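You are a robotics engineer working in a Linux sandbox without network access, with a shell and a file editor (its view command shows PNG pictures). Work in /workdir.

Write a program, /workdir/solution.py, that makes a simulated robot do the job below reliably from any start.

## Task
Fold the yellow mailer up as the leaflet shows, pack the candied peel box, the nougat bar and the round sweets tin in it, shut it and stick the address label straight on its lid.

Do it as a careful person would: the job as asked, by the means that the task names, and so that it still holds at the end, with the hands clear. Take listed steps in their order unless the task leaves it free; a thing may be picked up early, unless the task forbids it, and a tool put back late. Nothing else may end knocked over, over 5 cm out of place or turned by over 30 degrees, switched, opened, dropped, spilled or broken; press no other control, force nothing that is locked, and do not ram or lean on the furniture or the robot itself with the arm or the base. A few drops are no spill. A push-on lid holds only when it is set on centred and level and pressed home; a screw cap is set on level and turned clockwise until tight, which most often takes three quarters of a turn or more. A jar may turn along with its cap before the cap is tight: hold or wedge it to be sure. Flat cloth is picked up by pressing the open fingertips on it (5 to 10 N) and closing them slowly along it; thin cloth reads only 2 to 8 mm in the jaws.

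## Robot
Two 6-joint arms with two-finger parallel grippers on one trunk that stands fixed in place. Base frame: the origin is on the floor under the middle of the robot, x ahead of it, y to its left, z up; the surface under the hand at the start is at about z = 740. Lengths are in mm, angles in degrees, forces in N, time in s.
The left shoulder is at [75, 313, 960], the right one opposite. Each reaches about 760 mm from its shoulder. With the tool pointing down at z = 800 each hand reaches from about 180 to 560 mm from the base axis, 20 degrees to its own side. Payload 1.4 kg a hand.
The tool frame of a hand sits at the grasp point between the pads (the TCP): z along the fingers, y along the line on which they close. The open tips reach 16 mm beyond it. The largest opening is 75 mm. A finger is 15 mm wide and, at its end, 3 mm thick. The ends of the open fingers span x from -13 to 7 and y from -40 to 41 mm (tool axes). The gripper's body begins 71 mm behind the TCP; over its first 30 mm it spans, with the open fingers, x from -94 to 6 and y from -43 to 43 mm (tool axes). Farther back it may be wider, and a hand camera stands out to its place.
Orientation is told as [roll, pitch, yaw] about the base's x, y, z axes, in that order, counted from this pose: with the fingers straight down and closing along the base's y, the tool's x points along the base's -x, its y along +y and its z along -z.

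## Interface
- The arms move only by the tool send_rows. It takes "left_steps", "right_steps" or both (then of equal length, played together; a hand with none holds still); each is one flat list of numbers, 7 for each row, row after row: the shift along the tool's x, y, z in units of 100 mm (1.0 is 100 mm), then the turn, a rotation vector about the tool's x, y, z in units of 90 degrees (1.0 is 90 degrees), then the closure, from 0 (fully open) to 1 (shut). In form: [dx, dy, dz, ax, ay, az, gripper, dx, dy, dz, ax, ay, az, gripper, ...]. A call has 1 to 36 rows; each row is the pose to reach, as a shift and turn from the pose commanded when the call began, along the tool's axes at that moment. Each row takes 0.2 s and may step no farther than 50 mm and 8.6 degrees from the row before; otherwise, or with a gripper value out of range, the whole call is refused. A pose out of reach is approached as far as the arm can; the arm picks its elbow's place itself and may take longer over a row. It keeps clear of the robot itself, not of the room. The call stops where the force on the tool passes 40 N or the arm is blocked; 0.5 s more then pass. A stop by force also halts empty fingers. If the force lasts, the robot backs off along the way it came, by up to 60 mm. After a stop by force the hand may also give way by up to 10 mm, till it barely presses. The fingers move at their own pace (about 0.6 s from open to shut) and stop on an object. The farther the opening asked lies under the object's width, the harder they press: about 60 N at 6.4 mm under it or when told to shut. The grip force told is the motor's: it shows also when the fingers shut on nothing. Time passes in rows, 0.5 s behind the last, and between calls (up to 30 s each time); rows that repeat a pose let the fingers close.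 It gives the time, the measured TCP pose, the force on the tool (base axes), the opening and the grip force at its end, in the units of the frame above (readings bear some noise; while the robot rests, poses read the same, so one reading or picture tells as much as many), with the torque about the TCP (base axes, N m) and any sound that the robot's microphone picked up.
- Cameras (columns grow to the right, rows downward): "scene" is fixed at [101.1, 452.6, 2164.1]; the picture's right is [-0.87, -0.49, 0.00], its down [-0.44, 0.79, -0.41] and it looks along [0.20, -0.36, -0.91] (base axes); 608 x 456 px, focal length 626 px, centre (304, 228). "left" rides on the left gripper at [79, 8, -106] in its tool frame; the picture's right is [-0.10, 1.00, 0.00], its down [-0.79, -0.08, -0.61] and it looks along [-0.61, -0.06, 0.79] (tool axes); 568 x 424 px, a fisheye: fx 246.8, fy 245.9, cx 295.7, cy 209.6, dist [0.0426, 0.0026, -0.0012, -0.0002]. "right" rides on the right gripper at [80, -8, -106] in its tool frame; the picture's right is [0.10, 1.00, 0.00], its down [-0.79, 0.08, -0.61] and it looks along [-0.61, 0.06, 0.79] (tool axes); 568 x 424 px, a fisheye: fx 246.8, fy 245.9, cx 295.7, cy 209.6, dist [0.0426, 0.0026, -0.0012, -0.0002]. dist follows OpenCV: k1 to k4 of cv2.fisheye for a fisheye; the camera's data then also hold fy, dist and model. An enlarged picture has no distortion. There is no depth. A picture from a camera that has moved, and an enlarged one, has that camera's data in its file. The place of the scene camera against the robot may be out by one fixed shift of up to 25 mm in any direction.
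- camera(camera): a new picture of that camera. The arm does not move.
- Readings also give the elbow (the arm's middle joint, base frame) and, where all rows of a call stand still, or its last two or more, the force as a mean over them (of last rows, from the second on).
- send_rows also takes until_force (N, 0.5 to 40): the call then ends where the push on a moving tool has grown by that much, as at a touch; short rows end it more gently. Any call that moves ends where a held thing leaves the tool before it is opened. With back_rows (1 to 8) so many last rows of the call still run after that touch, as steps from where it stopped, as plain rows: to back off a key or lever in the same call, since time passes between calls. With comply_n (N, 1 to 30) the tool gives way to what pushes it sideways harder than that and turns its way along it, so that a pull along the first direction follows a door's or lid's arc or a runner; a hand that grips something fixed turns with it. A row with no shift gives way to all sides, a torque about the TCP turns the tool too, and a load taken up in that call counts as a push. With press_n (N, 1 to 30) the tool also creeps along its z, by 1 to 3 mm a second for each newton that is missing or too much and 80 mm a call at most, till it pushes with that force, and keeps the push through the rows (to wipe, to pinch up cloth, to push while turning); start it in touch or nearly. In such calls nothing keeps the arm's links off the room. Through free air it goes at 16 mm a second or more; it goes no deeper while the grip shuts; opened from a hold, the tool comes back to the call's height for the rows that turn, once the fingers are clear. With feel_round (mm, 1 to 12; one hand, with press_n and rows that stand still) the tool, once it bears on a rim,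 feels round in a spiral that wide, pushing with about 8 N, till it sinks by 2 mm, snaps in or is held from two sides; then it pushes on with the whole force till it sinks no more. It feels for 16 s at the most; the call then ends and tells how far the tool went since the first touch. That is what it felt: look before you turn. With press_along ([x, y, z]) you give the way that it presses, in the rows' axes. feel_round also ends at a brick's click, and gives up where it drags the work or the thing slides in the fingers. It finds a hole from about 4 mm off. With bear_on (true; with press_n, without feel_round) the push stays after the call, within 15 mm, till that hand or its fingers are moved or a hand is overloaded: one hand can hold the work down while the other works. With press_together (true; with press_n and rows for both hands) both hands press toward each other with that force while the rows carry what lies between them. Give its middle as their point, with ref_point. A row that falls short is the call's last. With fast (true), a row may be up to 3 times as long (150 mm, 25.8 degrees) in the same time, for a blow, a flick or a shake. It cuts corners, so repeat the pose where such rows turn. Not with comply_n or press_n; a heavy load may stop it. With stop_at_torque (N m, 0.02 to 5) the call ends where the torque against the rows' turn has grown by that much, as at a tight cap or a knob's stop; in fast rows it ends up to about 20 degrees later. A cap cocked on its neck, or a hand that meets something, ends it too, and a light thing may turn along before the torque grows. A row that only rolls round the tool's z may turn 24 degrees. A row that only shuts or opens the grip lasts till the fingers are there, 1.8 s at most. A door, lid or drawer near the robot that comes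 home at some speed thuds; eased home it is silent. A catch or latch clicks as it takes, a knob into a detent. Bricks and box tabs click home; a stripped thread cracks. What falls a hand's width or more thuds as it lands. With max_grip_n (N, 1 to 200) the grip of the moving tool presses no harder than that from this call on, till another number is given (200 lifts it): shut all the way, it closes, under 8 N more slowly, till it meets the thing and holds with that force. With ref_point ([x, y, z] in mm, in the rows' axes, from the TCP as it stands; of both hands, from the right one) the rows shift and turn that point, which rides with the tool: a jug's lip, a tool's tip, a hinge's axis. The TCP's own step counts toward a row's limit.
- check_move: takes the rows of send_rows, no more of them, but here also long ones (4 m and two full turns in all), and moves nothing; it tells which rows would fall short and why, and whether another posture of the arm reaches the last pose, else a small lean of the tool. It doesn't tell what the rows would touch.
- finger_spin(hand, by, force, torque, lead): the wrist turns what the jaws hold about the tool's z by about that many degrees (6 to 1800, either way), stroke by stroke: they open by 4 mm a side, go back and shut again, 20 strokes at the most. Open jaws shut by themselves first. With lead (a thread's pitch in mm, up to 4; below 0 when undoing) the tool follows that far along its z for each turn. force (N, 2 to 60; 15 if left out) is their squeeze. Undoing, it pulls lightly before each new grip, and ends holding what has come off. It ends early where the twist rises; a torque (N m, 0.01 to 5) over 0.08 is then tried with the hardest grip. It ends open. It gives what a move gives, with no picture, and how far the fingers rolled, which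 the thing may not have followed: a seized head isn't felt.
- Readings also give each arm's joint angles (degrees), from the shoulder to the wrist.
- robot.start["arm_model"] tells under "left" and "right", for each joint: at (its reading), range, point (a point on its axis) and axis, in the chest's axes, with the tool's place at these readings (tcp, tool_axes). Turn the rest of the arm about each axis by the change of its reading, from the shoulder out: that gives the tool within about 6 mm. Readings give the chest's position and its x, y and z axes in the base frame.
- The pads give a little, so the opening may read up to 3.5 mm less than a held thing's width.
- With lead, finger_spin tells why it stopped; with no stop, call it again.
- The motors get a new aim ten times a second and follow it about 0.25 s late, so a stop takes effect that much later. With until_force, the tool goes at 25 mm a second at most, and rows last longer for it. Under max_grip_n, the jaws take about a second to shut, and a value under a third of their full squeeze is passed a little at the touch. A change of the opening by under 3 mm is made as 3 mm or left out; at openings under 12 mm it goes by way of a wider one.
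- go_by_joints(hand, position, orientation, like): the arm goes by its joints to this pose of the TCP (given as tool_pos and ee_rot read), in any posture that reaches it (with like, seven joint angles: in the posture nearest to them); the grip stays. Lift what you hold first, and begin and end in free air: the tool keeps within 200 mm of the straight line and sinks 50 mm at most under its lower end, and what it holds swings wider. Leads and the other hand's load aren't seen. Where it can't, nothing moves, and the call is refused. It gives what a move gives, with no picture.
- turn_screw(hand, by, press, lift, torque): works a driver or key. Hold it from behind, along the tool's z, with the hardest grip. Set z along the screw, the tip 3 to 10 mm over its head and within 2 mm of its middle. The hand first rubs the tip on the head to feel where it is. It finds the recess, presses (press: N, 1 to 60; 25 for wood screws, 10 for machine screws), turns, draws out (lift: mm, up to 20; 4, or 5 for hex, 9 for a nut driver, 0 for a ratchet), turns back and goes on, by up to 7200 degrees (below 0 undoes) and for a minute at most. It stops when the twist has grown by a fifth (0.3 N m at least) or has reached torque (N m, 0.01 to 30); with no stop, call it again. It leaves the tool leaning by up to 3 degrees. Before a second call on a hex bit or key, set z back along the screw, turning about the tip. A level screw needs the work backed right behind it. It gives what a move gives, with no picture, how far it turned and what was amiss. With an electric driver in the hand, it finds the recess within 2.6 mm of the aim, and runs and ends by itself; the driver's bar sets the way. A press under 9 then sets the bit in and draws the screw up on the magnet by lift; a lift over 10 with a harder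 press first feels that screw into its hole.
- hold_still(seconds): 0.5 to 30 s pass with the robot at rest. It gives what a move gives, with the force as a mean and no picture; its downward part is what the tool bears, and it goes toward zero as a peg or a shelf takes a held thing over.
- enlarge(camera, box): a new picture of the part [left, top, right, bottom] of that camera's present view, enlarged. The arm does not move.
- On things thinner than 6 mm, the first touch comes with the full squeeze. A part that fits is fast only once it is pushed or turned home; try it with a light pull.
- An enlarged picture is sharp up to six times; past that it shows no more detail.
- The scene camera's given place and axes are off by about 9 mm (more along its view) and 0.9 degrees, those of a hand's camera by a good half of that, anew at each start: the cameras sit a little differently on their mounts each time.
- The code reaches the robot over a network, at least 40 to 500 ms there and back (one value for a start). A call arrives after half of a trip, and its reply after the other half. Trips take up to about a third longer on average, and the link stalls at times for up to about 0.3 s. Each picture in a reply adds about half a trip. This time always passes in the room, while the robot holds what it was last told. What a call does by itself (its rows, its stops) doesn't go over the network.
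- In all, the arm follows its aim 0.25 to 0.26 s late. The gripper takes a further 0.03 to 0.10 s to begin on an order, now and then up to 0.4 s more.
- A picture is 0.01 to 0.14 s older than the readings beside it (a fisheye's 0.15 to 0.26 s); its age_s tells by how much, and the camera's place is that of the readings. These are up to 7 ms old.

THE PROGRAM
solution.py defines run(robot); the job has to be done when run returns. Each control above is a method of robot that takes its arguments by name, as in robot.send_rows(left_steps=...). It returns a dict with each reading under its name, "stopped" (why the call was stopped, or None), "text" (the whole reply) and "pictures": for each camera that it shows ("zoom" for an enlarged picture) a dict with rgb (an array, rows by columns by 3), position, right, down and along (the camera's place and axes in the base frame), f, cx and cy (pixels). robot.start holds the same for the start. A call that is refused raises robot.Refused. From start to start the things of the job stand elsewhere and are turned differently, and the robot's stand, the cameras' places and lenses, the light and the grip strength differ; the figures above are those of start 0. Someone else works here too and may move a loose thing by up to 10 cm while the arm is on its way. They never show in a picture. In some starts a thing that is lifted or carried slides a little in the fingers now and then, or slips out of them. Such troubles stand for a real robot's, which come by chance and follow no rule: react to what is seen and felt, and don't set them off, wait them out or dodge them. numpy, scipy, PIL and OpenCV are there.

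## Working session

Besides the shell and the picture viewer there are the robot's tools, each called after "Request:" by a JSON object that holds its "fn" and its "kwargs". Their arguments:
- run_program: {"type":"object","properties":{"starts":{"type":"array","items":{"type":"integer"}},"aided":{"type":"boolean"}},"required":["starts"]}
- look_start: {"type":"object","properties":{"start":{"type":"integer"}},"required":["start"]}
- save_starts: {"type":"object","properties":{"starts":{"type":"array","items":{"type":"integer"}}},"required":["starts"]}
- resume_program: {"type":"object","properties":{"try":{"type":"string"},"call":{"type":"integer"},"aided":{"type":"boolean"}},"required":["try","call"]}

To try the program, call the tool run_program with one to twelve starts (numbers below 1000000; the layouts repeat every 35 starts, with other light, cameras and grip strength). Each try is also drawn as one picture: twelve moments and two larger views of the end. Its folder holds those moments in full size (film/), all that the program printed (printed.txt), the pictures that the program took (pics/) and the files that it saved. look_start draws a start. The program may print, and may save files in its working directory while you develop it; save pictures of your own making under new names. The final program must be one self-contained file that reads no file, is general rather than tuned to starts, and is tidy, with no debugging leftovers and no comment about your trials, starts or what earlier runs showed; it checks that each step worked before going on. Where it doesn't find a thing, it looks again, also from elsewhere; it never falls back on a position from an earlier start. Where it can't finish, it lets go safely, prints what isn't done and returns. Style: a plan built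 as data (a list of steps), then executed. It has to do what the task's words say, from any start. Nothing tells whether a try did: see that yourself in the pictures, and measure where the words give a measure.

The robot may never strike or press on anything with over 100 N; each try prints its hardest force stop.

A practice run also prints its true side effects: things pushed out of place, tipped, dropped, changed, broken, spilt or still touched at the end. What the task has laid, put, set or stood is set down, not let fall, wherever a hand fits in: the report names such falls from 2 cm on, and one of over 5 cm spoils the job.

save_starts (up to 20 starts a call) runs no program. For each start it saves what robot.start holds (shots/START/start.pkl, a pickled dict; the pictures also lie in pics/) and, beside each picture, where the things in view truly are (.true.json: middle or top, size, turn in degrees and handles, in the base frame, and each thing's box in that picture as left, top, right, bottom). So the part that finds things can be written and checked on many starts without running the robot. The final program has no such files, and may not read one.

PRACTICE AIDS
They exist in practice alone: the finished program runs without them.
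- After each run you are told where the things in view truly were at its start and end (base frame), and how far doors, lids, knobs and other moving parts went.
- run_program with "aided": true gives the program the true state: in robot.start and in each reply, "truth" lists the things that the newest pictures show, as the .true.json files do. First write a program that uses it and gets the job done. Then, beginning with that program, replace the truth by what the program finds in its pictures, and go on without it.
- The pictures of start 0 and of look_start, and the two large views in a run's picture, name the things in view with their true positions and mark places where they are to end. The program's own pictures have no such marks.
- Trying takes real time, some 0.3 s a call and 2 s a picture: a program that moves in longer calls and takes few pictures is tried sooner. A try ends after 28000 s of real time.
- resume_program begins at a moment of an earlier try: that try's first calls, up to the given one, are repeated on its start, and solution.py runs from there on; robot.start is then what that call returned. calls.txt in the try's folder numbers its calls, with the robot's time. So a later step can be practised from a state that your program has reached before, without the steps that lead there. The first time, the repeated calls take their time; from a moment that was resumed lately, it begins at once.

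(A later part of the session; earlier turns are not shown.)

```bash
cd /workdir; cat dev/fold.py
```

```text
from mailer import *
from harness import note, log, snap, seen, save

HAND = {1: 'right', -1: 'left'}
UP = np.array([0, 0, 1.])


def placed(rig, ways):
    """Waypoints given in the mailer's frame, in the base frame."""
    ways = [w if isinstance(w, Way) else Way(w) for w in ways]
    return [w._replace(pose=rig.box @ w.pose, force=rig.box[:3, :3] @ np.array(w.force, float)) for w in ways]


def go(rig, side, ways, speed=70, settle=0, **options):
    rig.move(speed, settle, options, **{HAND[side]: placed(rig, ways)})


def raised(T, height):
    return rigid(p=[0, 0, height]) @ T


def moved(T, u=0., v=0., z=0.):
    return rigid(p=[u, v, z]) @ T


def fly(rig, side, pose, gap, height=60, within=1.5, out=0, via=()):
    """Go through free air to a pose in the mailer's frame, coming in from `height` above it and `out` to the side."""
    hand = HAND[side]
    poses = [rig.box @ T for T in (*via, moved(pose, side * out, 0, height))]
    rig.move(220, **{hand: [Way(P, gap=gap) for P in rig.route(hand, *poses)]})
    rig.reach(110, within, **{hand: rig.box @ pose})


def leave(rig, side, height=70, out=30):
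    arm = rig.arm[HAND[side]]
    rig.move(120, **{arm.hand: [arm.goal, rigid(p=rig.box[:3, 0] * side * out + UP * height) @ arm.goal]})


def park(rig, *sides):
    rig.move(250, **{HAND[side]: rig.route(HAND[side], park_pose(HAND[side])) for side in sides})


def room(rig, side, poses):
    return min(rig.arm[HAND[side]].margin(rig.box @ T) for T in poses)


def hold_base(rig, side, force=22):
    """Press the base on the table with both fingertips."""
    arm = rig.arm[HAND[side]]
    arm.point = np.array([6, 0, 16.])
    at = lambda z: hand_pose([side * 50, 4, z], [side, 0, 0], side * 35, -7, arm.point)
    fly(rig, side, at(22), 30, 70, 2.5, 0, [moved(at(22), side * 130, -15, 90)])
    go(rig, side, [at(1), Way(at(1), -force * UP)], 30)


def let_go_base(rig, side):
    T = inv(rig.box) @ rig.arm[HAND[side]].goal
    go(rig, side, [T, moved(T, 0, 0, 15), moved(T, side * 40, -5, 90), moved(T, side * 170, -15, 110)], 120)


def hold_flap(rig, side, v=0, force=24):
    """Press the flat side wall on the table, clear of all that the front and back walls sweep."""
    rig.arm[HAND[side]].point = TIP
    at = lambda z: aim([side * 155, v, z], side, 28)
    fly(rig, side, at(28), 0, within=2.5)
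    go(rig, side, [at(3), Way(at(3), -force * UP)], 30)


def shift(rig, x, y, yaw, ends, span=143.5, squeeze=3.):
    """Slide the blank to this pose between the fingertips of both hands, each at the front (-1) or back (1) edge of a side wall."""
    target = flat_pose(x, y, yaw)
    at = lambda side, off, z: hand_pose([side * (span + off), ends[side] * (57.5 + off), z], [side, 0, 0])
    push = lambda side: np.array([-side * squeeze, -ends[side] * 1.5, -4])
    for hand in HANDS:
        rig.arm[hand].point = TIP
    rig.move(220, **{hand: [Way(P, gap=0) for P in rig.route(hand, rig.box @ at(side, 7, 90))] for side, hand in HAND.items()})
    rig.reach(110, 2.5, **{hand: rig.box @ at(side, 7, 18) for side, hand in HAND.items()})
    rig.move(28, 1, **{hand: placed(rig, [at(side, 7, 0), Way(at(side, 7, 0), -4 * UP), Way(at(side, 0, 0), push(side))]) for side, hand in HAND.items()})
    note(rig, 'pressed')
    paths = {hand: [] for hand in HANDS}
    for t in (0.05, 0.25, 0.5, 0.75, 1):
        T = between(rig.box, target, t)
        for side, hand in HAND.items():
            way = apply(target, at(side, 0, 0)[:3, 3]) - apply(rig.box, at(side, 0, 0)[:3, 3])
            paths[hand].append(Way(T @ at(side, 0, 0), T[:3, :3] @ push(side) + 1.3 * way / max(np.linalg.norm(way), 8)))
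    rig.move(45, 2, **paths)
    rig.mailer.state.update(x=x, y=y, yaw=yaw)
    rig.box = target
    note(rig, 'shifted')
    rig.move(90, **{hand: placed(rig, [at(side, 5, 1), at(side, 12, 40), raised(at(side, 12, 100), 0)]) for side, hand in HAND.items()})


def peel(rig, sides, pivot, out, straight, squeeze, weight, top=55):
    """Raise a flat flap: one fingertip holds the card at the crease, the other finger's pad takes the flap's edge along.
    The places are given for the right hand; of `sides`, the hand does it that can lean farthest."""
    def pose(side, lean, z=CARD):
        way, edge = np.array([side * out[0], out[1], 0.]), np.array([side * straight[0], straight[1], 0.])
        inner = np.array([0, -(OPEN / 2 + 1.2) * np.sign(np.cross(-UP, edge) @ way), 16])
        return hand_pose([side * pivot[0], pivot[1], z], edge, *(-lean * way[:2]), inner), inner, way
    top, _, side = max((lean, min(room(rig, s, [pose(s, -2)[0], pose(s, lean)[0]]), 99), s) for s in sides for lean in range(20, top + 1, 5)
                       if lean == 20 or room(rig, s, [pose(s, -2)[0], pose(s, lean)[0]]) > 7)
    arm, at = rig.arm[HAND[side]], lambda lean, z=CARD: pose(side, lean, z)[0]
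    _, inner, way = pose(side, 0)
    push = -weight * UP - 2 * way
    arm.point = inner * [1, 0.4, 1]
    fly(rig, side, at(-2, 22), OPEN, within=1.)
    go(rig, side, [Way(at(-2), -2 * UP), Way(at(-2), -0.7 * weight * UP)], 30, 1)
    note(rig, 'down', [arm.hand])
    go(rig, side, [Way(at(-2), push, 0)], 30, 4, max_grip_n=squeeze)
    arm.point = inner
    note(rig, 'shut', [arm.hand])
    if arm.width > 58:
        go(rig, side, [Way(at(lean), push) for lean in np.linspace(0, top, 6)], 45, 2)
    held = arm.width > 58
    note(rig, f'top {top}', [arm.hand])
    rig.move(40, 1, {'max_grip_n': 200}, **{arm.hand: Way(arm.goal, arm.force, OPEN)})
    leave(rig, side, 60, 0)
    park(rig, side)
    return held


def polar(angle, r):
    return r * np.cos(np.radians(angle)), r * np.sin(np.radians(angle))


def back_wall_pose(side, angle):
    """The shut fingers behind the lid: at first under its far corner, and once it is upright with their tips on its face."""
    along = np.interp(angle, [15, 50, 90, 130, 145], [178, 164, 146, 118, 102])
    behind = np.interp(angle, [15, 50, 90, 130], [40, 31, 7, 6])
    (a, b), (c, d) = polar(angle, along), polar(angle - 90, behind)
    return aim([side * np.interp(angle, [15, 35], [50, 38]), 54 + a + c + np.interp(angle, [15, 75], [17, 0]), b + d + 1.4], side,
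               np.interp(angle, [15, 35, 100, 160], [42, 50, 50, 35]), np.interp(angle, [30, 75], [-30, 0]), np.interp(angle, [110, 160], [0, 50]))


def dwell(rig, seconds):
    for _ in range(int(np.ceil(seconds / 30))):
        rig.wait(seconds / np.ceil(seconds / 30))


def fold_back_wall(rig, side, top=147, seconds=50):
    arm = rig.arm[HAND[side]]
    arm.point = TIP
    at = lambda u, z: aim([side * u, 251, z], side, 40, -30)
    way = lambda a: Way(back_wall_pose(side, a), (0, *polar(a + 90, 1.5)))
    fly(rig, side, at(86, 9), 0, 110, 2.5)
    go(rig, side, [at(60, 8)], 50); note(rig, 'under', [arm.hand])
    go(rig, side, [way(a) for a in (20, 28, 35, 50, 60, 70, 80, 90, 100, 110, 120, 130, 138, top)], 80, 2); note(rig, 'top')
    dwell(rig, seconds); note(rig, 'dwelt')
    back = [back_wall_pose(side, a) for a in (138, 125, 110, 95)]
    go(rig, side, back + [aim([side * 60, 85, 150], side, 50), aim([side * 175, 100, 170], side, 50)], 110); note(rig, 'off')


def front_wall_way(side, angle):
    """The outer finger's pad on the front wall's edge, and from upright on its tip on the wall's face."""
    v, z = np.array([np.interp(angle, [8, 20, 40, 60, 90, 120, 150, 170], row) for row in
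                     ([-126, -122, -110, -90, -57, -27, -5, 2], [2.5, 13, 35, 51, 56, 52, 32, 12])])
    gap = np.interp(angle, [110, 150], [36, 14])
    return Way(hand_pose([-side * 35, v, z], [side, 0, 0], side * 28, np.interp(angle, [0, 90], [-18, -12]), [6, side * gap / 2, 16]), gap=gap)


def fold_front_wall(rig, side, top, start):
    arm = rig.arm[HAND[side]]
    arm.point = np.array([6, side * 18, 16.])
    first = front_wall_way(side, start)
    fly(rig, side, rigid(p=[0, -14, 0]) @ raised(first.pose, max(6 - apply(first.pose, arm.point)[2], 0)), first.gap, 70, 2)
    note(rig, 'beside', [arm.hand])
    go(rig, side, [front_wall_way(side, a)._replace(force=(0, *polar(90 - a, 2.5)) if a > 45 else (0, 2, 1.5)) for a in (start, 40, 60, 90, 120, top)], 50, 2); note(rig, 'top')
    dwell(rig, 40); note(rig, 'dwelt')
    go(rig, side, [front_wall_way(side, a) for a in (120, 90)] + [rigid(p=[0, -25, 30]) @ front_wall_way(side, 90).pose], 90); note(rig, 'off')
    leave(rig, side, 50, 60)


def push_away(rig, x):
    """Push the blank away from the robot by the raised ends of its side walls."""
    at = lambda side, v, z: hand_pose([side * 224, v, z], [side, 0, 0])
    far = x - rig.box[0, 3]
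    for hand in HANDS:
        rig.arm[hand].point = TIP
    rig.move(220, **{hand: [Way(P, gap=0) for P in rig.route(hand, rig.box @ at(side, -64, 90))] for side, hand in HAND.items()})
    rig.reach(110, 1.5, **{hand: rig.box @ at(side, -64, 7) for side, hand in HAND.items()})
    rig.move(50, 2, **{hand: placed(rig, [at(side, far - 53, 7)]) for side, hand in HAND.items()})
    rig.move(120, **{hand: placed(rig, [at(side, far - 62, 12), at(side, far - 66, 110)]) for side, hand in HAND.items()})
    rig.mailer.state['x'] = x
    rig.box = rig.mailer.pose


def ear_pose(side, end, wall, angle, off=0.):
    """The shut fingertips on the outer face of an ear that stands at this angle to its wall."""
    (c, s), (a, b) = polar(wall, 1), polar(angle, 1)
    up, inward, out = np.array([0, end * c, s]), np.array([0, -end * s, c]), np.array([side, 0, 0])
    height, radius = np.interp(angle, [100, 150], [26, 18]), np.interp(angle, [0, 50, 110, 150], [36, 31, 31, 35])
    tip = [side * 84.9, end * 54, 1.4] + height * up + radius * (a * out + b * inward) + (6.5 + off) * (b * out - a * inward)
    turn = np.interp(angle, [0, 30, 60, 90, 120, 150], [0, 0, -12, -25, -35, -42] if end > 0 else [-5, -9, -14, -18, -18, -18])
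    return aim(tip, side, 50, turn)


def fold_ear(rig, side, end, top=158):
    """Sweep an ear round with the shut fingers, far enough for it to stay square to its wall."""
    arm = rig.arm[HAND[side]]
    arm.point = TIP
    wall = rig.mailer.state['B' if end > 0 else 'F']
    at = lambda angle, off=0.: ear_pose(side, end, wall + np.interp(angle, [0, 60, 130], [3, 3, -7]), angle, off)
    push = lambda angle: 1.5 * np.array([-side * np.sin(np.radians(angle)), -end * np.cos(np.radians(angle)), 0])
    fly(rig, side, rigid(p=[side * 35, 0, 22]) @ at(0, 14), 0, 60, 4)
    rig.reach(90, 2.5, **{arm.hand: rig.box @ at(0, 14)})
    for angles in ((0, 20, 40), (60, 80), (100, 120), (140, top)):
        go(rig, side, [Way(at(a), push(a)) for a in angles], 70, 1); note(rig, f'ear {angles[-1]}', [arm.hand])
    rig.wait(2); note(rig, 'ear top', [arm.hand])
    go(rig, side, [at(a) for a in (140, 120, 100, 80)] + [aim([side * 125, end * 5, 50], side, 50, -15), aim([side * 175, 0, 85], side, 50, -5)], 110); note(rig, 'ear off', [arm.hand])


def set_upright(rig, side):
    """Push the back and front walls upright again, after their ears have drawn them outward."""
    arm, state = rig.arm[HAND[side]], rig.mailer.state
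    arm.point = TIP
    back = lambda u, v: aim([side * u, v, 100], side, 50, np.interp(v, [62, 130], [4, -16]))
    front = lambda v: hand_pose([side * 55, v, 55], [side, 0, 0], side * 28, -14)
    far = 86 + 100 / np.tan(np.radians(state['B']))
    go(rig, side, [back(205, 40), back(190, far), back(160, far)], 140)
    go(rig, side, [back(66, far), Way(back(66, far - 20), (0, -1, 0)), Way(back(66, 57), (0, -1, 0))], 70, 3); note(rig, 'B upright', [arm.hand])
    go(rig, side, [back(66, 95), back(175, 100), back(205, 90), back(205, -20)], 120); note(rig, 'off', [arm.hand])
    far = -80 - 55 / np.tan(np.radians(state['F']))
    fly(rig, side, front(far), 0, 45, 6, 90)
    go(rig, side, [Way(front(far + 15), (0, 1, 0)), Way(front(-56), (0, 1, 0))], 70, 3); note(rig, 'F upright', [arm.hand])
    go(rig, side, [front(-85), moved(front(-90), side * 60, 0, 45), moved(front(-60), side * 160, 0, 45)], 120); note(rig, 'off', [arm.hand])


ROLL_PATH = [(247, 7, 20, 0), (235, 7, 20, 0), (225, 24, 28, 0), (201, 53, 40, 0), (169, 91, 45, 20), (122, 113, 48, 60), (85, 113, 48, 75), (62, 107, 48, 75),
             (46, 96, 42, 74), (39, 75, 30, 67), (44, 52, 15, 55), (56, 36, 5, 39), (70, 29, 0, 23)]


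def roll_way(side, u, z, lean, gap):
    return Way(hand_pose([side * u, -4, z], [0, -1, 0], side * lean, np.interp(u, [120, 220], [-30, -20]), [0, side * gap / 2, 16]), gap=gap)


def roll_side(rig, side):
    """Raise a side wall, roll its inner wall over the ears and pinch the tabs into their slots."""
    arm = rig.arm[HAND[side]]
    arm.point = TIP
    ways = [roll_way(side, *p) for p in ROLL_PATH]
    fly(rig, side, ways[0].pose, 0, 70, 1.5)
    steps = np.diff(np.array(ROLL_PATH)[:, :2], axis=0)
    ways = [way._replace(force=1.2 * np.array([side * d[0], 0, d[1]]) / np.linalg.norm(d)) for way, d in zip(ways[1:], steps)]
    for part in (ways[:5], ways[5:7], ways[7:9], ways[9:11], ways[11:]):
        go(rig, side, part, 60, 1); note(rig, 'roll', [arm.hand])




PALM = np.array([6, 0, -60.])


def wall_pose(side, z):
    """The jaws astride a side wall, with the edge of the palm at this height."""
    return hand_pose([side * 84.5, -41, z], [0, -1, 0], 0, -27, PALM)


def lock_side(rig, side):
    """Pinch the rolled wall lightly, so that its tabs stand over their slots, and press its top with the palm till both have clicked."""
    arm, before = rig.arm[HAND[side]], rig.clicks
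    press = lambda force, gap=None: Way(wall_pose(side, 77), -force * UP, gap)
    arm.point = PALM
    go(rig, side, [Way(wall_pose(side, 88), gap=15), press(3)], 30)
    for squeeze, force in ((8, 28), (14, 32), (5, 32)):
        go(rig, side, [press(3, 0)], 30, 5, max_grip_n=squeeze); note(rig, 'pinch', [arm.hand])
        go(rig, side, [press(force)], 30, 3); note(rig, f'press {force}', [arm.hand])
        for _ in range(4):
            locked = rig.clicks >= before + 2
            rig.wait(4); note(rig, f'press {force}', [arm.hand])
            if locked:
                go(rig, side, [press(32, 13)], 30, 12); note(rig, 'home', [arm.hand])
                return go(rig, side, [press(3)], 30)
        go(rig, side, [press(3), press(3, 16)], 30, 2)
    raise Trouble('the tabs of a side wall did not click into the base')


def grip_wall(rig, side, force=14):
    """From astride a locked side wall: grip it and hold the box down."""
    go(rig, side, [Way(wall_pose(side, 76), -3 * UP, 0)], 30, 5, max_grip_n=20)
    go(rig, side, [Way(wall_pose(side, 76), -force * UP)], 30)


def drag(rig, side, x, y, yaw=-90):
    """Slide the box to this pose by the side wall that the hand grips."""
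    go(rig, side, [wall_pose(side, 76)], 30)
    rig.mailer.state.update(x=x, y=y, yaw=yaw)
    rig.box = rig.mailer.pose
    rig.reach(60, 3, **{HAND[side]: rig.box @ wall_pose(side, 76)})
    go(rig, side, [Way(wall_pose(side, 76), -14 * UP)], 30, 1)


def let_go_wall(rig, side):
    go(rig, side, [wall_pose(side, 77)], 30)
    go(rig, side, [Way(wall_pose(side, 78), gap=34)], 30, 2, max_grip_n=200)
    go(rig, side, [wall_pose(side, 110), moved(wall_pose(side, 165), 0, -15)], 110)
```

```bash
cd /workdir; cat dev/lid.py dev/things.py dev/label.py dev/dry.py dev/geo.py dev/offl.py dev/stats.py dev/show.py lg.sh
```

```text
from fold import *

LID_HINGE = np.array([54, 74.35])      # v and z of the lid's crease
LID = 102.6                            # from there to the tuck's crease


def radial(angle, along, off=0.):
    """A step in v and z: along a panel that leans by this angle toward the robot, and off its outer face."""
    c, s = polar(angle, 1)
    return np.array([off * c - along * s, along * c + off * s])


def lid_grip_pose(side, back=0.):
    """The jaws on the upright lid, reaching in over a flat wing."""
    return hand_pose([side * 60, 54, 140], [0, 0, 1], side * 66) @ rigid(p=[0, 0, -back])


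def hold_lid(rig, side):
    rig.arm[HAND[side]].point = TIP
    fly(rig, side, lid_grip_pose(side, 85), 50, 40, 3)
    rig.reach(80, 2, **{HAND[side]: rig.box @ lid_grip_pose(side)})
    go(rig, side, [Way(lid_grip_pose(side), gap=0)], 30, 5, max_grip_n=35)


def let_go_lid(rig, side):
    go(rig, side, [Way(lid_grip_pose(side), gap=30)], 30, 2, max_grip_n=200)
    go(rig, side, [lid_grip_pose(side, 100)], 100)


def bend(rig, side, pose, axis, angles, force):
    """Sweep a flap round its crease. The push turns with the flap, and is made up for what the fingertip lags."""
    arm, force = rig.arm[HAND[side]], np.array(force, float)
    for first, last in zip(angles, angles[1:]):
        part = np.linspace(first, last, 3)
        for _ in range(4):
            go(rig, side, [Way(pose(a), rot(axis, a) @ force) for a in part], 60, 2)
            lag = apply(arm.goal, arm.point) - apply(arm.pose, arm.point)
            note(rig, f'bend {last} F {force.round(1)}', [arm.hand])
            if np.linalg.norm(lag) < 6:
                break
            force = np.clip(force + 0.8 * np.linalg.solve(arm.softness, lag) @ rig.box[:3, :3] @ rot(axis, last), -9, 9)
            part = part[-1:]


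def squeeze_flap(rig, side, at, gap, seconds):
    """With one finger behind the lid and the other on a flap, shut the jaws so far that the flap keeps a square fold."""
    arm = rig.arm[HAND[side]]
    go(rig, side, [Way(at(g), gap=g) for g in np.linspace(40, gap, 4)], 25, 2, max_grip_n=30); note(rig, 'squeezed')
    rig.wait(seconds); note(rig, 'dwelt', [arm.hand])


def wing_hand(side, u, v, y):
    """The jaws across the upright lid, reaching in from the side; `y` tells which point between them goes to u and v."""
    return aim([side * u, v, 132], side, 62, 3, 82, [0, side * y, 16])


def fold_wing(rig, side, gap=20, seconds=6):
    arm, wide = rig.arm[HAND[side]], 58
    at = lambda a, off=0.: wing_hand(side, *(np.add([76.6, 54], polar(-a, 41)) + polar(90 - a, 4.5 + off)), -wide / 2 - 1.2)
    arm.point = np.array([0, -side * (wide / 2 + 1.2), 16])
    fly(rig, side, moved(at(0, 14), side * 40), wide, 10, 4, 20)
    rig.reach(90, 2.5, **{arm.hand: rig.box @ at(0, 14)})
    bend(rig, side, at, (0, 0, -side), (0, 30, 60, 90, 125), (0, -2.3, 0))
    squeeze_flap(rig, side, lambda g: wing_hand(side, np.interp(g, [20, 40], [42, 48]), 56.5, g / 2), gap, seconds)
    go(rig, side, [Way(wing_hand(side, u, 60, g / 2), gap=g) for u, g in ((48, 44), (80, 48), (125, 48), (185, 48))], 80, max_grip_n=200); note(rig, 'wing off', [arm.hand])
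    rig.mailer.state['rW' if side > 0 else 'lW'] = 85


def tuck_hand(side, v, z, y, lean=0.):
    """The jaws across the lid, reaching down on it; `y` tells which point between them goes to v and z."""
    return hand_pose([-side * 10, v, z], [side, 0, 0], side * 40, lean, [0, -side * y, 16])


def fold_tuck(rig, side, gap=26, seconds=6):
    arm, ridge = rig.arm[HAND[side]], LID_HINGE + [0, LID]
    wide = 60
    at = lambda a, off=0.: tuck_hand(side, *ridge + radial(a, np.interp(a, [50, 100], [52, 46]), 4 + off), -wide / 2 - 1.2, np.interp(a, [0, 60], [-3, 0]))
    arm.point = np.array([0, side * (wide / 2 + 1.2), 16])
    fly(rig, side, at(0, 14), wide, 5, 2.5, 100)
    bend(rig, side, at, (1, 0, 0), (0, 25, 50, 75, 100, 125), (0, -3.5, 0))
    squeeze_flap(rig, side, lambda g: tuck_hand(side, 56.5, ridge[1] - np.interp(g, [26, 40], [38, 30]), g / 2), gap, seconds)
    go(rig, side, [Way(tuck_hand(side, 60, z, g / 2), gap=g) for z, g in ((147, 44), (180, 50), (222, 50))], 80, max_grip_n=200)
    leave(rig, side, 0, 150); note(rig, 'tuck off', [arm.hand])
    rig.mailer.state['tuck'] = 78


def front_grip_pose(side, back=0.):
    return hand_pose([side * (18 + back / 3), -54, 36 + back], [side, 0, 0], side * 25, -min(back / 3, 12))


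def hold_front(rig, side):
    """Grip the front wall and hold the box down by it."""
    rig.arm[HAND[side]].point = TIP
    fly(rig, side, front_grip_pose(side, 50), 24, 5, 1.5, 60, [moved(front_grip_pose(side, 50), side * 140, -15, 30)])
    go(rig, side, [front_grip_pose(side, 30), front_grip_pose(side)], 70, 1)
    go(rig, side, [Way(front_grip_pose(side), gap=0)], 30, 5, max_grip_n=30)
    go(rig, side, [Way(front_grip_pose(side), -8 * UP)], 30)


def let_go_front(rig, side):
    go(rig, side, [front_grip_pose(side)], 30)
    go(rig, side, [Way(front_grip_pose(side), gap=24)], 30, 2, max_grip_n=200)
    go(rig, side, [front_grip_pose(side, 30), front_grip_pose(side, 55), moved(front_grip_pose(side, 60), side * 130, -15, 10)], 100)


def wall_top_pose(side, z):
    return aim([side * 85, -5, z], side, 38)


def hold_wall_top(rig, side):
    """Hold the box down with the shut fingertips on a side wall, outside of all that the lid sweeps."""
    rig.arm[HAND[side]].point = TIP
    fly(rig, side, wall_top_pose(side, 90), 0, 15, 1, 50)
    go(rig, side, [wall_top_pose(side, 77), Way(wall_top_pose(side, 77), -20 * UP)], 30)


def lid_way(side, lid, tuck=None, along=70, off=0., gap=OPEN, lean=0., push=0.):
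    """One fingertip on the lid at this angle; the other, if an angle is given for the tuck, holds the tuck in."""
    rear = LID_HINGE + radial(lid, along, 1.35 + off)
    if tuck:
        span = rear - (LID_HINGE + radial(lid, LID) + radial(lid + tuck, 36, 1.35))
        gap, lean = np.linalg.norm(span), -np.degrees(np.arctan2(span[1], span[0]))
    return Way(hand_pose([-side * 5, *rear], [side, 0, 0], side * 30, lean, [6, -side * gap / 2, 16]), (0, *radial(lid, -1.5 * bool(tuck), -push)), gap)


def tip_lid(rig, side, top=62):
    """Bend the lid forward with the shut fingers, so that it stays about half open."""
    arm = rig.arm[HAND[side]]
    arm.point = np.array([6, 0, 16.])
    at = lambda a, off=3., along=84: lid_way(side, a, None, along, off, 0, np.interp(a, [0, 30], [0, -8])).pose
    fly(rig, side, at(0, 16, 120), 0, 0, 3, 110)
    rig.reach(90, 2.5, **{arm.hand: rig.box @ at(0, 16)})
    bend(rig, side, at, (1, 0, 0), (0, 20, 42, top), (0, -2, 0))
    rig.wait(2); note(rig, 'tipped')
    go(rig, side, [at(45), at(32), raised(at(30), 30)], 80); note(rig, 'off')


def shut_lid(rig, side):
    arm = rig.arm[HAND[side]]
    arm.point = np.array([6, 0, 16.])
    way = lambda *a, **k: lid_way(side, *a, **k)
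    rig.move(100, **{arm.hand: Way(rig.box @ raised(way(36, off=6).pose, 40), gap=OPEN)})
    rig.reach(80, 2, **{arm.hand: rig.box @ way(36, off=6).pose}); note(rig, 'astride')
    go(rig, side, [way(37, gap=60, lean=-5), way(38, 105), way(39, 122)], 30, 3); note(rig, 'pinched')
    for a in (47, 55, 63):
        go(rig, side, [way(a, 121, push=(a - 40) / 16)], 40, 2); note(rig, f'lid {a}')
    snap(rig, '63', 150, (0, 20, 80))
    go(rig, side, [way(65, gap=66, lean=-8, push=2.2)], 50, 1); note(rig, 'opened')
    for a in (75, 83, 90):
        go(rig, side, [way(a, push=3, lean=-3)], 40, 2); note(rig, f'lid {a}')
    for f in (6, 12, 20):
        go(rig, side, [way(90, push=f, lean=-3)], 30, 6); note(rig, f'press {f}')
        if rig.clicks > 4: break
    go(rig, side, [way(90, lean=-3), raised(way(90).pose, 70)], 50, 5)
from mailer import *

LABEL, LABEL_HEIGHT = rectangle(-30, 30, -40, 40), 75.


def match(field, step, inside, around, turns):
    """Where a top view is highest within one outline against the highest of the outlines round it:
    the lead, the place (from the view's middle) and the turn."""
    size = int(max(np.abs(outline).max() for outline in around) * 1.42 / step) + 2

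    def mean(outline, turn):
        corners = outline @ rot([0, 0, 1], turn)[:2, :2].T / step + size
        shape = cv2.fillPoly(np.zeros((2 * size + 1,) * 2, np.float32), [np.round(corners * 16).astype(np.int32)], 1, shift=4)
        return cv2.filter2D(field, -1, shape / shape.sum(), borderType=cv2.BORDER_REPLICATE)
    best = (-np.inf,)
    for turn in turns:
        _, top, _, at = cv2.minMaxLoc(np.min([mean(o, turn) for o in inside], 0) - np.max([mean(o, turn) for o in around], 0))
        best = max(best, (top, *((np.array(at) - (np.array(field.shape[::-1]) - 1) / 2) * step), turn))
    return best


def fit_outline(view, image, T, outline, spread, reaches=(8, 4, 2)):
    """Move a flat outline from pose T onto the edges of a patch that is bright in `image`; `spread` tells how far each of the
    six ways may go. Gives the pose and the share of the outline that was met."""
    p, n, _ = edge_samples(outline, 2.5, 0.)
    X, N, spread, x = np.c_[p, 0 * p[:, 0]], np.c_[n, 0 * n[:, 0]], np.array(spread, float), np.zeros(6)
    for reach in reaches:
        pose, ts = T @ twist(x * spread), np.arange(-reach - 1.5, reach + 1.51, 0.25)
        values = view.sample(image, view.project(apply(pose, X[:, None] + ts[None, :, None] * N[:, None])))
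        drop = values[:, 3:-9] - values[:, 9:-3]
        k = np.argmax(drop, 1).clip(1, drop.shape[1] - 2)
        a, b, c = (drop[np.arange(len(k)), k + i] for i in (-1, 0, 1))
        t = ts[k + 6] + 0.125 * np.clip((a - c) / np.minimum(a - 2 * b + c, -1e-6), -2, 2)
        ok = (b > 0.35 * np.percentile(b, 80)) & (b >= np.maximum(a, c))
        edge = view.project(apply(pose, X + t[:, None] * N))[ok]
        along = (view.project(apply(pose, X + np.cross([0, 0, 1], N))) - view.project(apply(pose, X)))[ok]
        across = along[:, ::-1] * [1, -1] / np.sum(along ** 2, 1, keepdims=True)
        fit = least_squares(lambda x: np.r_[np.sum((view.project(apply(T @ twist(x * spread), X[ok])) - edge) * across, 1), x * 0.5],
                            x, loss='cauchy', f_scale=reach / 4, max_nfev=8)
        x = fit.x
    return T @ twist(x * spread), np.sum(np.abs(fit.fun[:-6]) < 0.8) / len(X)


def whiteness(view, at):
    """How white each pixel is, with print of a few millimetres painted over."""
    size = int(2.5 * view.f[0] / np.linalg.norm(at - view.pose[:3, 3])) * 2 + 3
    white = cv2.GaussianBlur(view.rgb.astype(np.float32), (0, 0), 0.7).min(2)
    return cv2.morphologyEx(white, cv2.MORPH_CLOSE, cv2.getStructuringElement(cv2.MORPH_ELLIPSE, (size, size)))


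def spot_label(view):
    """The label's rough pose in a wide picture: a white sheet with its far part on the dark feeder."""
    middle = flat_pose(400, -380, 0, TABLE + LABEL_HEIGHT)
    field = top_view(view, np.log(whiteness(view, middle[:3, 3]) + 15), middle, (260, 260), 3.)
    score, x, y, yaw = match(field, 3., [rectangle(-26, 0, -12, 36), rectangle(0, 26, -12, 36), rectangle(-26, 26, -36, -12)],
                             [rectangle(-52, -34, -10, 44), rectangle(34, 52, -10, 44), rectangle(-45, 45, 45, 85)], range(-150, -29, 4))
    return middle @ flat_pose(x, y, yaw, 0), score


def find_label(rig):
    pose, score = spot_label(rig.look('scene'))
    view = rig.zoom(apply(pose, np.c_[LABEL * 1.5, np.zeros(4)]))
    return fit_outline(view, whiteness(view, pose[:3, 3]), pose, LABEL, [10, 10, 0, 0, 0, 8])
from lid import *
from things import *


def label_hand(v, z, pitch, gap, turn=0., camera=1, u=0.):
    """The jaws astride the label's end, with the tip of the lower finger's pad at this place."""
    R = rot([1, 0, 0], -pitch) @ rot([0, 0, 1], turn)
    return Way(tool_pose([u, v, z] + R @ [0, 0, gap / 2], R @ [0, 1, 0], R @ [camera, 0, 0]), gap=gap)


def see_label(rig, hand):
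    view = rig.look(hand)
    return view, *fit_outline(view, whiteness(view, rig.box[:3, 3]), rig.box, LABEL, [6, 6, 4, 0, 0, 3])
"""Dev only: plays the step functions on ideal arms and tells clearances."""
import sys, inspect
from plan import arm_pts, arms_dist, deck_dist, panel_dist
from mailer import *
import harness
harness.log = lambda *a: None
harness.note = harness.snap = harness.seen = harness.save = lambda *a, **k: None
class DryArm(Arm):
    def __init__(s, hand):
        s.hand = hand; s.offset = np.zeros(6); s.flex = np.zeros(6); s.play = 0; s.slack = 0; s.heading = np.zeros(6)
        s.goal, s.force, s.gap, s.point = park_pose(hand), np.zeros(3), OPEN, TIP; s.q = arm_joints(hand, s.goal); s.width = OPEN
class Dry(Rig):
    def __init__(s, x, y, yaw=-90, quiet=False, near=6, **angles):
        s.arm = {h: DryArm(h) for h in HANDS}; s.box = flat_pose(x, y, yaw); s.mailer = Mailer(s.box); s.mailer.state.update(angles)
        s.quiet, s.near, s.worst, s.blocks, s.heard, s.follow = quiet, near, {}, {}, [], None
        s.reply = {'text': '', 'stopped': None}; s.time = 0; s.clicks = 0
    def wait(s, seconds): s.time += seconds; s.clicks += 2
    def trim(s, *a): pass
    def reach(s, speed=150., within=1.5, **paths): s.move(speed, 2, **paths)
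    def play(s, rows, settle, options):
        where = [f'{f.function}:{f.lineno}' for f in inspect.stack(0)[1:7] if f.function not in ('move', 'reach', 'go', 'fly', '<module>')][0]
        n = len(next(iter(rows.values()))); hits = {}; low = {}; s.time += 0.2 * (n + settle) + 1
        frames = s.mailer.frames(s.mailer.state)
        for k in range(n):
            pts = {}
            for h, arm in s.arm.items():
                if h in rows: arm.goal, arm.force, arm.gap = rows[h][k]; arm.width = arm.gap
                q = arm_joints(h, arm.goal)
                if q is None: print(where, h, 'OUT OF REACH'); continue
                arm.q = q; pts[h] = arm_pts(h, arm.goal, arm.gap)
                if h in rows:
                    low['m' + h[0]] = min(low.get('m' + h[0], 99), arm.margin(arm.goal))
                    for name, (T, half) in s.blocks.items():
                        low[name] = min(low.get(name, 999), np.linalg.norm(np.maximum(np.abs(apply(inv(T), pts[h])) - half, 0), axis=1).min())
                    far = np.linalg.norm(pts[h] - arm.tip, axis=1) > arm.gap / 2 + 25
                    low['table'] = min(low.get('table', 999), pts[h][far, 2].min() - TABLE)
                    if not s.quiet:
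                        X = pts[h][np.linalg.norm(pts[h] - s.box[:3, 3], axis=1) < 340]
                        for name, T in frames.items():
                            if len(X):
                                d = panel_dist(T, PANELS[name][3], X); i = d.argmin()
                                if d[i] < s.near:
                                    old = hits.get((h[0], name), (99, k, k, 0))
                                    hits[h[0], name] = (min(old[0], d[i]), old[1], k, apply(inv(arm.goal), X[i])[2] if d[i] < old[0] else old[3])
            if len(pts) == 2: low['arms'] = min(low.get('arms', 999), arms_dist(pts['left'][::2], pts['right'][::2])[0])
        for key, v in low.items():
            if v < s.worst.get(key, (999,))[0]: s.worst[key] = (v, where)
        if hits: print(where, ' '.join(f'{h}-{name}:{d:.0f}[{a}-{b}/{n}]z{z:.0f}' for (h, name), (d, a, b, z) in hits.items()))
    def report(s, name=''):
        print('==', name, ' '.join(f'{k}={v:.0f}@{w}' for k, (v, w) in sorted(s.worst.items()) if v < 45)); s.worst = {}
"""Dev only: surface points of the gripper and wrist, card panels, clearances."""
from ctl import *
from scipy.spatial import cKDTree, ConvexHull
def finger_pts(width):
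    P=[]
    for d in np.r_[0:70:3,76]:
        z=16-d; xl=np.interp(d,[0,48,67,76],[-6,-56,-95,-95]); t=np.interp(d,[0,10,28,45,68,76],[2.2,4,8,14,25,27])
        for x in np.linspace(xl,6,int((6-xl)/4)+2):
            for s in (-1,1):
                P+=[(x,s*width/2,z),(x,s*(width/2+t),z)]
                if x in (xl,6): P+=[(x,s*(width/2+k*t),z) for k in (.25,.5,.75)]
    return np.array(P)
def boxpts(lo,hi,step=7):
    ax=[np.linspace(a,b,int((b-a)/step)+2) for a,b in zip(lo,hi)]
    G=np.stack(np.meshgrid(*ax),-1).reshape(-1,3)
    return G[((G==lo)|(G==hi)).any(1)]
def cyl(a,b,r,step=9):
    a,b=np.array(a,float),np.array(b,float); d=(b-a)/np.linalg.norm(b-a); e=np.cross(d,[.3,.5,.81]); e/=np.linalg.norm(e); f=np.cross(d,e)
    ring=[np.cos(t)*e+np.sin(t)*f for t in np.linspace(0,6.283,int(6.283*r/step)+2)]
    return np.array([a+(b-a)*s+r*q for s in np.linspace(0,1,int(np.linalg.norm(b-a)/step)+2) for q in ring]+[c+r*k*q for c in (a,b) for k in (.3,.65) for q in ring[::2]])
_c={}
def gripper_pts(hand,width,cam=True):
    k=(hand,round(width),cam)
    if k not in _c:
        s=SIDE[hand]; w=max(43,width/2+27)
        P=[finger_pts(width),boxpts([-95,-w,-68],[6,w,-60]),boxpts([-95,-43,-88],[6,43,-68]),cyl([-44,0,-88],[-44,0,-145],29)]
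        if cam: P+=[cyl([-15,0,-123],[80,-8*s,-123],6),boxpts([72,-8*s-14,-132],[102,-8*s+14,-102])]
        _c[k]=np.vstack(P)
    return _c[k]
def arm_pts(hand,T,width=0,cam=True):
    q=arm_joints(hand,T); P,A,_=arm_frames(hand,q)
    W=P[4]; z=T[:3,2]
    out=[apply(T,gripper_pts(hand,width,cam)),cyl(W+22*z,W-35*z,30),cyl(W-30*A[4],W+ 55*SIDE[hand]*-A[4],30),cyl(P[3]-35*A[3],P[3]+35*A[3],31),cyl(P[3],W,28)]
    up=np.cross(A[2],P[3]-P[2]); up/=np.linalg.norm(up)
    out.append(cyl(P[2]-45*up,P[3],26,14))
    return np.vstack(out)
def deck_dist(X):
    lo,hi=np.array([-80,-410,850]),np.array([160,410,893])
    return np.linalg.norm(np.maximum(np.maximum(lo-X,X-hi),0),axis=1)
def arms_dist(A,B):
    d,i=cKDTree(A).query(B); k=d.argmin(); return d[k],i[k],k
"""Dev only: pictures of a run as Views."""
import json, pickle, glob
from PIL import Image
from mailer import *
def load_view(png):
    d=json.load(open(png[:-4]+'.json')); d['rgb']=np.array(Image.open(png).convert('RGB')); return View(d)
def load_rig(run,n): return pickle.load(open(glob.glob(f'/workdir/runs/{run}*/state_{n}.pkl')[0],'rb'))
import sys,json,glob,pickle; sys.path.insert(0,'/workdir/dev')
from mailer import *
np.set_printoptions(suppress=True,precision=0,linewidth=200)
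def truth(s):
    T={}
    for f in sorted(glob.glob(f'/workdir/shots/{s}/pics/*.true.json')):
        d=json.load(open(f)); d=d if isinstance(d,list) else d.get('things',d)
        for t in d: T.setdefault(t['name'],t)
    return T
import sys,glob,cv2,numpy as np
d=sorted(glob.glob('/workdir/runs/'+(sys.argv[1] if len(sys.argv)>1 and sys.argv[1]!='-' else '')+'*'))[-1]
cols=int(sys.argv[2]) if len(sys.argv)>2 else 3
fs=sorted(glob.glob(d+'/snap_*.png'))
if len(sys.argv)>3: fs=eval('fs['+sys.argv[3]+']')
tiles=[]
for f in fs:
    im=cv2.imread(f); n=round(im.shape[1]/610)
    tiles+= [cv2.resize(t,(608,456)) for t in np.array_split(im,n,1)]
if tiles:
    tiles+= [0*tiles[0]]*(-len(tiles)%cols)
    im=np.vstack([np.hstack(tiles[i:i+cols]) for i in range(0,len(tiles),cols)])
    k=min(1,1600/im.shape[1],1400/im.shape[0]); cv2.imwrite('/workdir/pics/t.png',cv2.resize(im,None,fx=k,fy=k,interpolation=cv2.INTER_AREA))
print(d,len(fs))
cat $(ls -d /workdir/runs/* | tail -1)/log.txt | sed 's/ \(l\|r\)\(O\|T\|I\|be\|fe\)=[0-9]*//g'
```

```bash
cd /workdir; ls runs/048_start14 runs/030_start14 runs/042_start14 runs/010_start3; for r in 030 031 034 036 039 040 042; do echo "=== $r"; cat runs/${r}_start14/log.txt | cut -c1-170 | sed 's/ \(l\|r\)\(O\|T\)=[0-9]*//g' | grep -E 'SEE|==' ; done; nproc; free -g
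```

```text
runs/010_start3:
calls.txt
film.png
log.txt
out.pkl
printed.txt
solution.py

runs/030_start14:
calls.txt
data.pkl
film.png
log.txt
printed.txt
snap_0045.png
snap_0087.png
snap_0100.png
snap_0103.png
snap_0107.png
snap_0111.png
solution.py
state_111.pkl
state_45.pkl
state_87.pkl

runs/042_start14:
calls.txt
data.pkl
film.png
log.txt
printed.txt
snap_0247.png
solution.py
state_233.pkl
state_238.pkl
state_247.pkl

runs/048_start14:
calls.txt
data.pkl
film.png
hand.png
log.txt
printed.txt
snap_0367.png
snap_0371.png
snap_0375.png
snap_0379.png
snap_0383.png
solution.py
state_361.pkl
state_375.pkl
state_383.pkl
=== 030
45 SEE shifted (233, 273) 0.1s x=350.3 y=-48.9 yaw=-91.2 | box=[357.0, -47.0, 742.0],-91.0,t0 rbe=0.2
==  call 45 t=97.1 box=[357.0, -47.0, 742.0],-91.0,t0 rbe=0.2
54 SEE lI (241, 279) 0.1s x=359.0 y=-73.3 yaw=-89.0 lI=11.2 | box=[366.0, -71.0, 742.0],-88.0,t0 lI=15.2 rbe=0.2
65 SEE rI (235, 282) 0.1s x=360.5 y=-62.4 yaw=-89.2 rI=24.3 | box=[368.0, -60.0, 742.0],-89.0,t0 lI=15 rI=19-1.4 rbe=0.2
75 SEE F (223, 287) 0.1s x=371.9 y=-59.8 yaw=-87.7 F=14.3 | box=[379.0, -57.0, 742.0],-87.0,t0 lI=16 rI=19.4-1.3 rbe=0.2 rfe=0.2
87 SEE B (250, 306) 0.1s x=372.4 y=-59.8 yaw=-87.9 B=15.6 base=16.2 | F=13 box=[381.0, -57.0, 757.0],-87.0,t16 lI=16.5 rI=19.3-1.3 rbe=0.2 rfe=0.2
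==  call 87 t=201.4 F=13 box=[381.0, -57.0, 757.0],-87.0,t16 lI=16.5 rI=19.3-1.3 rbe=0.2 rfe=0.2
111 SEE B (211, 278) 0.1s x=371.7 y=-59.8 yaw=-87.8 B=72.8 lid=0.1 | box=[379.0, -57.0, 742.0],-87.0,t0 lI=16 rI=19.8 rW=0.3 rbe=-1.1 rfe=1.4
==  call 111 t=248.4 box=[379.0, -57.0, 742.0],-87.0,t0 lI=16 rI=19.8 rW=0.3 rbe=-1.1 rfe=1.4
=== 031
120 SEE away (220, 290) 0.2s x=399.4 y=-57.7 yaw=-87.7 B=70.8 lid=-0.2 | box=[406.0, -55.0, 741.0],-87.0,t0 lI=16 rI=20-0.2 rW=0.3 rbe=-1.1 rfe=1.3
==  call 120 t=266.8 box=[406.0, -55.0, 741.0],-87.0,t0 lI=16 rI=20-0.2 rW=0.3 rbe=-1.1 rfe=1.3
140 SEE F (224, 331) 0.1s x=399.7 y=-57.3 yaw=-87.9 F=85.4 B=70.7 | box=[407.0, -55.0, 742.0],-87.0,t0 lI=16 rI=20.6 rW=0.3 rbe=-1.1 rfe=-1.1
==  call 140 t=321.3 box=[407.0, -55.0, 742.0],-87.0,t0 lI=16 rI=20.6 rW=0.3 rbe=-1.1 rfe=-1.1
=== 034
102 SEE B (204, 265) 0.1s x=371.4 y=-60.0 yaw=-87.7 B=80.3 lid=0.3 | box=378,-57,-87,t0 lI=16 rI=19
==  call 102 t=289.1 box=378,-57,-87,t0 lI=16 rI=19
110 SEE away (228, 287) 0.1s x=400.2 y=-58.4 yaw=-87.6 B=78.4 lid=0.0 | box=407,-55,-87,t0 lI=16 rI=20
124 SEE F (262, 410) 0.1s x=398.2 y=-58.4 yaw=-87.7 F=87.0 B=77.8 | box=407,-55,-87,t0 lI=16 rI=20
==  call 124 t=380.1 box=407,-55,-87,t0 lI=16 rI=20
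149 SEE ears (207, 273) 0.2s x=400.4 y=-57.9 yaw=-87.8 F=72.8 B=59.8 lfe=72.6 lbe=78.7 | B=61 F=70 box=408,-55,-87,t0 lI=16 lbe=85 lfe=94 rI=20
==  call 149 t=429.9 B=61 F=70 box=408,-55,-87,t0 lI=16 lbe=85 lfe=94 rI=20
159 SEE up (193, 311) 0.2s x=397.9 y=-56.5 yaw=-87.2 F=86.5 B=79.0 lfe=73.9 lbe=79.4 | B=80 F=83 box=406,-55,-86,t0 lfe=94 rI=20
==  call 159 t=454.4 B=80 F=83 box=406,-55,-86,t0 lfe=94 rI=20
==  call 186 t=494.6 B=68 F=82 box=406,-55,-86,t0 lI=122 lbe=90 lfe=90
=== 036
163 SEE up (205, 307) 0.2s x=398.8 y=-56.6 yaw=-87.7 F=86.4 B=78.1 | B=80 F=83 box=407,-55,-87,t0 lI=16
==  call 163 t=465.6 B=80 F=83 box=407,-55,-87,t0 lI=16
==  call 173 t=490.1 B=80 F=82 box=407,-55,-87,t0 lI=125 lbe=90 lfe=90
==  call 185 t=508.1 B=81 F=82 box=407,-55,-87,t0 lI=116 lbe=90 lfe=90
==  call 188 t=512.0 B=81 F=82 box=407,-55,-87,t0 lI=105 lbe=89 lfe=89
=== 039
==  call 189 t=534.1 B=87 F=88 box=407,-55,-87,t0 lI=91 lbe=90 lfe=90
==  call 200 t=562.2 B=90 F=90 box=406,-51,-86,t0 lI=91 lbe=90 lfe=90 rI=20
==  call 206 t=578.8 B=90 F=90 box=405,-51,-87,t2 lI=86 lbe=90 lfe=90 rI=20
==  call 211 t=586.7 B=90 F=90 box=405,-49,-88,t0 lI=86 lbe=90 lfe=90 rI=20
=== 040
199 SEE dragged (106, 225) 0.2s x=404.7 y=9.2 yaw=-90.6 F=90.9 B=86.6 rI=11.5 | B=87 F=88 box=406,13,-89,t0 lI=91 lfe=90 rI=20
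223 SEE ears (194, 276) 0.2s x=401.3 y=11.2 yaw=-88.2 F=87.3 B=85.8 rI=26.5 | B=88 F=89 box=409,16,-88,t0 lI=91 lfe=90 rbe=84 rfe=92
==  call 223 t=598.2 B=88 F=89 box=409,16,-88,t0 lI=91 lfe=90 rbe=84 rfe=92
=== 042
==  call 233 t=620.3 box=408,16,-88,t0 lI=91 lbe=90 lfe=90 rI=133 rbe=90 rfe=90
==  call 238 t=634.2 box=408,16,-88,t0 lI=91 lbe=90 lfe=90 rI=97 rbe=90 rfe=90
247 SEE box (196, 292) 0.2s x=408.6 y=15.1 yaw=-88.5 lid=-0.5 tuck=-2.8 lW=3.8 rW=2.9 | box=408,17,-88,t0 lfe=90
==  call 247 t=652.9 box=408,17,-88,t0 lfe=90
2
               total        used        free      shared  buff/cache   available
Mem:               3           0           3           0           0           3
Swap:              0           0           0
```

View /workdir/start0/pics/000_scene.png

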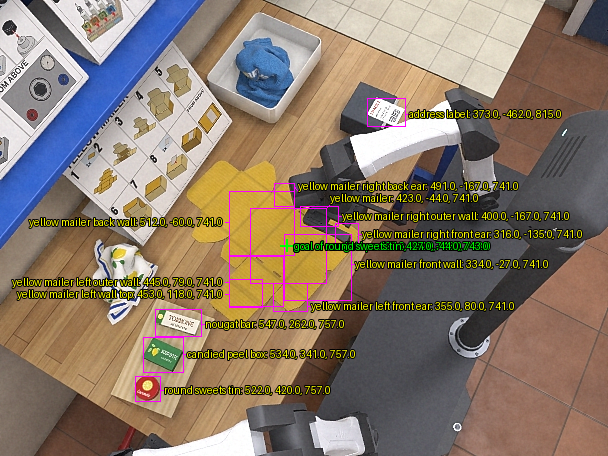

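```bash
cd /workdir; for r in 030 034 036 040 042 045 046; do echo "=== $r"; sed -n '/def run/,$p' runs/${r}_start14/solution.py | grep -v -E 'except|traceback|try:'; done
```

```text
=== 030
def run(robot):
    rig=start(robot,Rig,('007',35))
        attach(rig); st=rig.mailer.state
        shift(rig,340,-45,-90,{1:1,-1:-1}); park(rig,1,-1); seen(rig,'shifted'); save(rig)
        peel(rig,[-1],(168.5,0),(1,0),(0,-1),8,16); st.update(lI=18); seen(rig,'lI',lI=15,pic=False)
        peel(rig,[1],(168.5,0),(1,0),(0,-1),8,16); st.update(rI=18); seen(rig,'rI',rI=15,pic=False)
        peel(rig,[1,-1],(45,-56),(0,-1),(1,0),11,18); st.update(F=15); seen(rig,'F',F=15,pic=False)
        peel(rig,[1,-1],(108,52),(0,1),(1,0),15,24); st.update(B=15,base=7); seen(rig,'B',B=12,base=10); save(rig)
        hold_flap(rig,1); st.update(base=0); note(rig,'held')
        fold_back_wall(rig,-1,158); leave(rig,1); park(rig,1,-1); st.update(B=80); seen(rig,'B',B=25,lid=10); save(rig)
=== 034
def run(robot):
    rig=start(robot,Rig,('030',87))
        st=rig.mailer.state
        hold_flap(rig,1); st.update(base=0)
        fold_back_wall(rig,-1); leave(rig,1); park(rig,1,-1); st.update(B=82); seen(rig,'B',B=25,lid=10,pic=False); save(rig)
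        push_away(rig,400); park(rig,1,-1); seen(rig,'away',B=10,lid=10,pic=False)
        hold_flap(rig,1)
        fold_front_wall(rig,-1,145,13); leave(rig,1); park(rig,1,-1); st.update(F=82); seen(rig,'F',F=25,B=10); save(rig)
        hold(rig,1,50,0,36)
        fold_ear(rig,-1,-1); fold_ear(rig,-1,1); leave(rig,-1,50,90); st.update(F=75,B=65,lfe=87,lbe=83); seen(rig,'ears',F=12,B=20,lfe=20,lbe=20); save(rig)
        set_upright(rig,-1,1); set_upright(rig,-1,-1); leave(rig,-1,30,130); st.update(F=84,B=84); seen(rig,'up',F=12,B=20,lfe=20,lbe=20); save(rig)
        roll_side(rig,-1); save(rig)
=== 036
def run(robot):
    rig=start(robot,Rig,('034',149))
        st=rig.mailer.state; st.update(lfe=90,lbe=85,F=70)
        let_go_base(rig,1); hold_base(rig,1)
        set_upright(rig,-1); st.update(F=84,B=80); seen(rig,'up',F=8,B=10); save(rig)
        roll_side(rig,-1); save(rig)
        L=lambda z,v=-4,lean=-30: hand_pose([-84.9,v,z],[0,-1,0],0,lean)
        for z,v,f,g in ((26,0,1,15),(18,3,3,13),(12,5,8,13),(10,5,16,13),(10,5,25,13)):
            go(rig,-1,[Way(L(z,v,-31),(0,0,-f),g)],30,2); note(rig,f'down {z} {f}',['left'])
        snap(rig,'down',200,hands=['left'])
        go(rig,-1,[Way(L(10,5,-31),(0,0,-20),0)],30,6,max_grip_n=40); snap(rig,'pinch',200,hands=['left']); save(rig)
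        go(rig,-1,[Way(L(20,5,-31),(0,0,0),36)],30,4,max_grip_n=200); snap(rig,'open',200,hands=['left']); save(rig)
=== 040
def run(robot):
    rig=start(robot,Rig,('039',189))
        st=rig.mailer.state; st.update(F=88,B=88,lO=90,lT=90,lI=90,lfe=90,lbe=90,rI=19)
        grip_wall(rig,-1); note(rig,'grip')
        let_go_base(rig,1); 
        drag(rig,-1,400,10); note(rig,'dragged')
        seen(rig,'dragged',F=4,B=4,rI=8)
        fold_ear(rig,1,-1); st['rfe']=90
        fold_ear(rig,1,1); st['rbe']=90
        park(rig,1); seen(rig,'ears',F=4,B=4,rI=8); save(rig)
        roll_side(rig,1); lock_side(rig,1); st.update(rO=90,rT=90,rI=90,F=90,B=90); save(rig)
        let_go_wall(rig,1); park(rig,1); let_go_wall(rig,-1); park(rig,-1)
        seen(rig,'box',lid=5,tuck=8,lW=15,rW=15); save(rig)
=== 042
def run(robot):
    rig=start(robot,Rig,('040',223))
        st=rig.mailer.state
        roll_side(rig,1); save(rig); lock_side(rig,1); st.update(rO=90,rT=90,rI=90,F=90,B=90); save(rig)
        let_go_wall(rig,1); park(rig,1); let_go_wall(rig,-1); park(rig,-1)
        seen(rig,'box',lid=5,tuck=8,lW=15,rW=15); save(rig)
=== 045
def run(robot):
    rig=start(robot,Rig,('043',256))
        st=rig.mailer.state
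        fold_tuck(rig,1); snap(rig,'tuck',150,(0,20,100)); save(rig)
        fold_wing(rig,1); snap(rig,'wing',150,(0,20,100)); save(rig)
        hold_front(rig,1); let_go_lid(rig,-1); snap(rig,'front',150,(0,20,100)); save(rig)
        fold_wing(rig,-1); let_go_front(rig,1); park(rig,1,-1); seen(rig,'wings',lid=15,tuck=30,lW=20,rW=20); save(rig)
        hold_wall_top(rig,1); note(rig,'top'); shut_lid(rig,-1); snap(rig,'shut',150,(0,20,80)); save(rig)
        go(rig,-1,[lid_way(-1,90)._replace(force=(0,0,-12))],30,5); note(rig,'press')
        go(rig,-1,[lid_way(-1,90)._replace(force=(0,0,0)),raised(lid_way(-1,90).pose,70)],50,5); snap(rig,'off',150,(0,20,80)); save(rig)
=== 046
def run(robot):
    rig=start(robot,Rig,('045',315))
        st=rig.mailer.state; st.update(tuck=89,lW=90); log('clicks',rig.clicks); rig.clicks=4
        hold_wall_top(rig,1); tip_lid(rig,-1); save(rig); shut_lid(rig,-1); snap(rig,'shut',150,(0,20,80)); save(rig)
        go(rig,1,[wall_top_pose(1,77),moved(wall_top_pose(1,110),40)],60); park(rig,1,-1); snap(rig,'end',130,(0,0,70)); save(rig)
```

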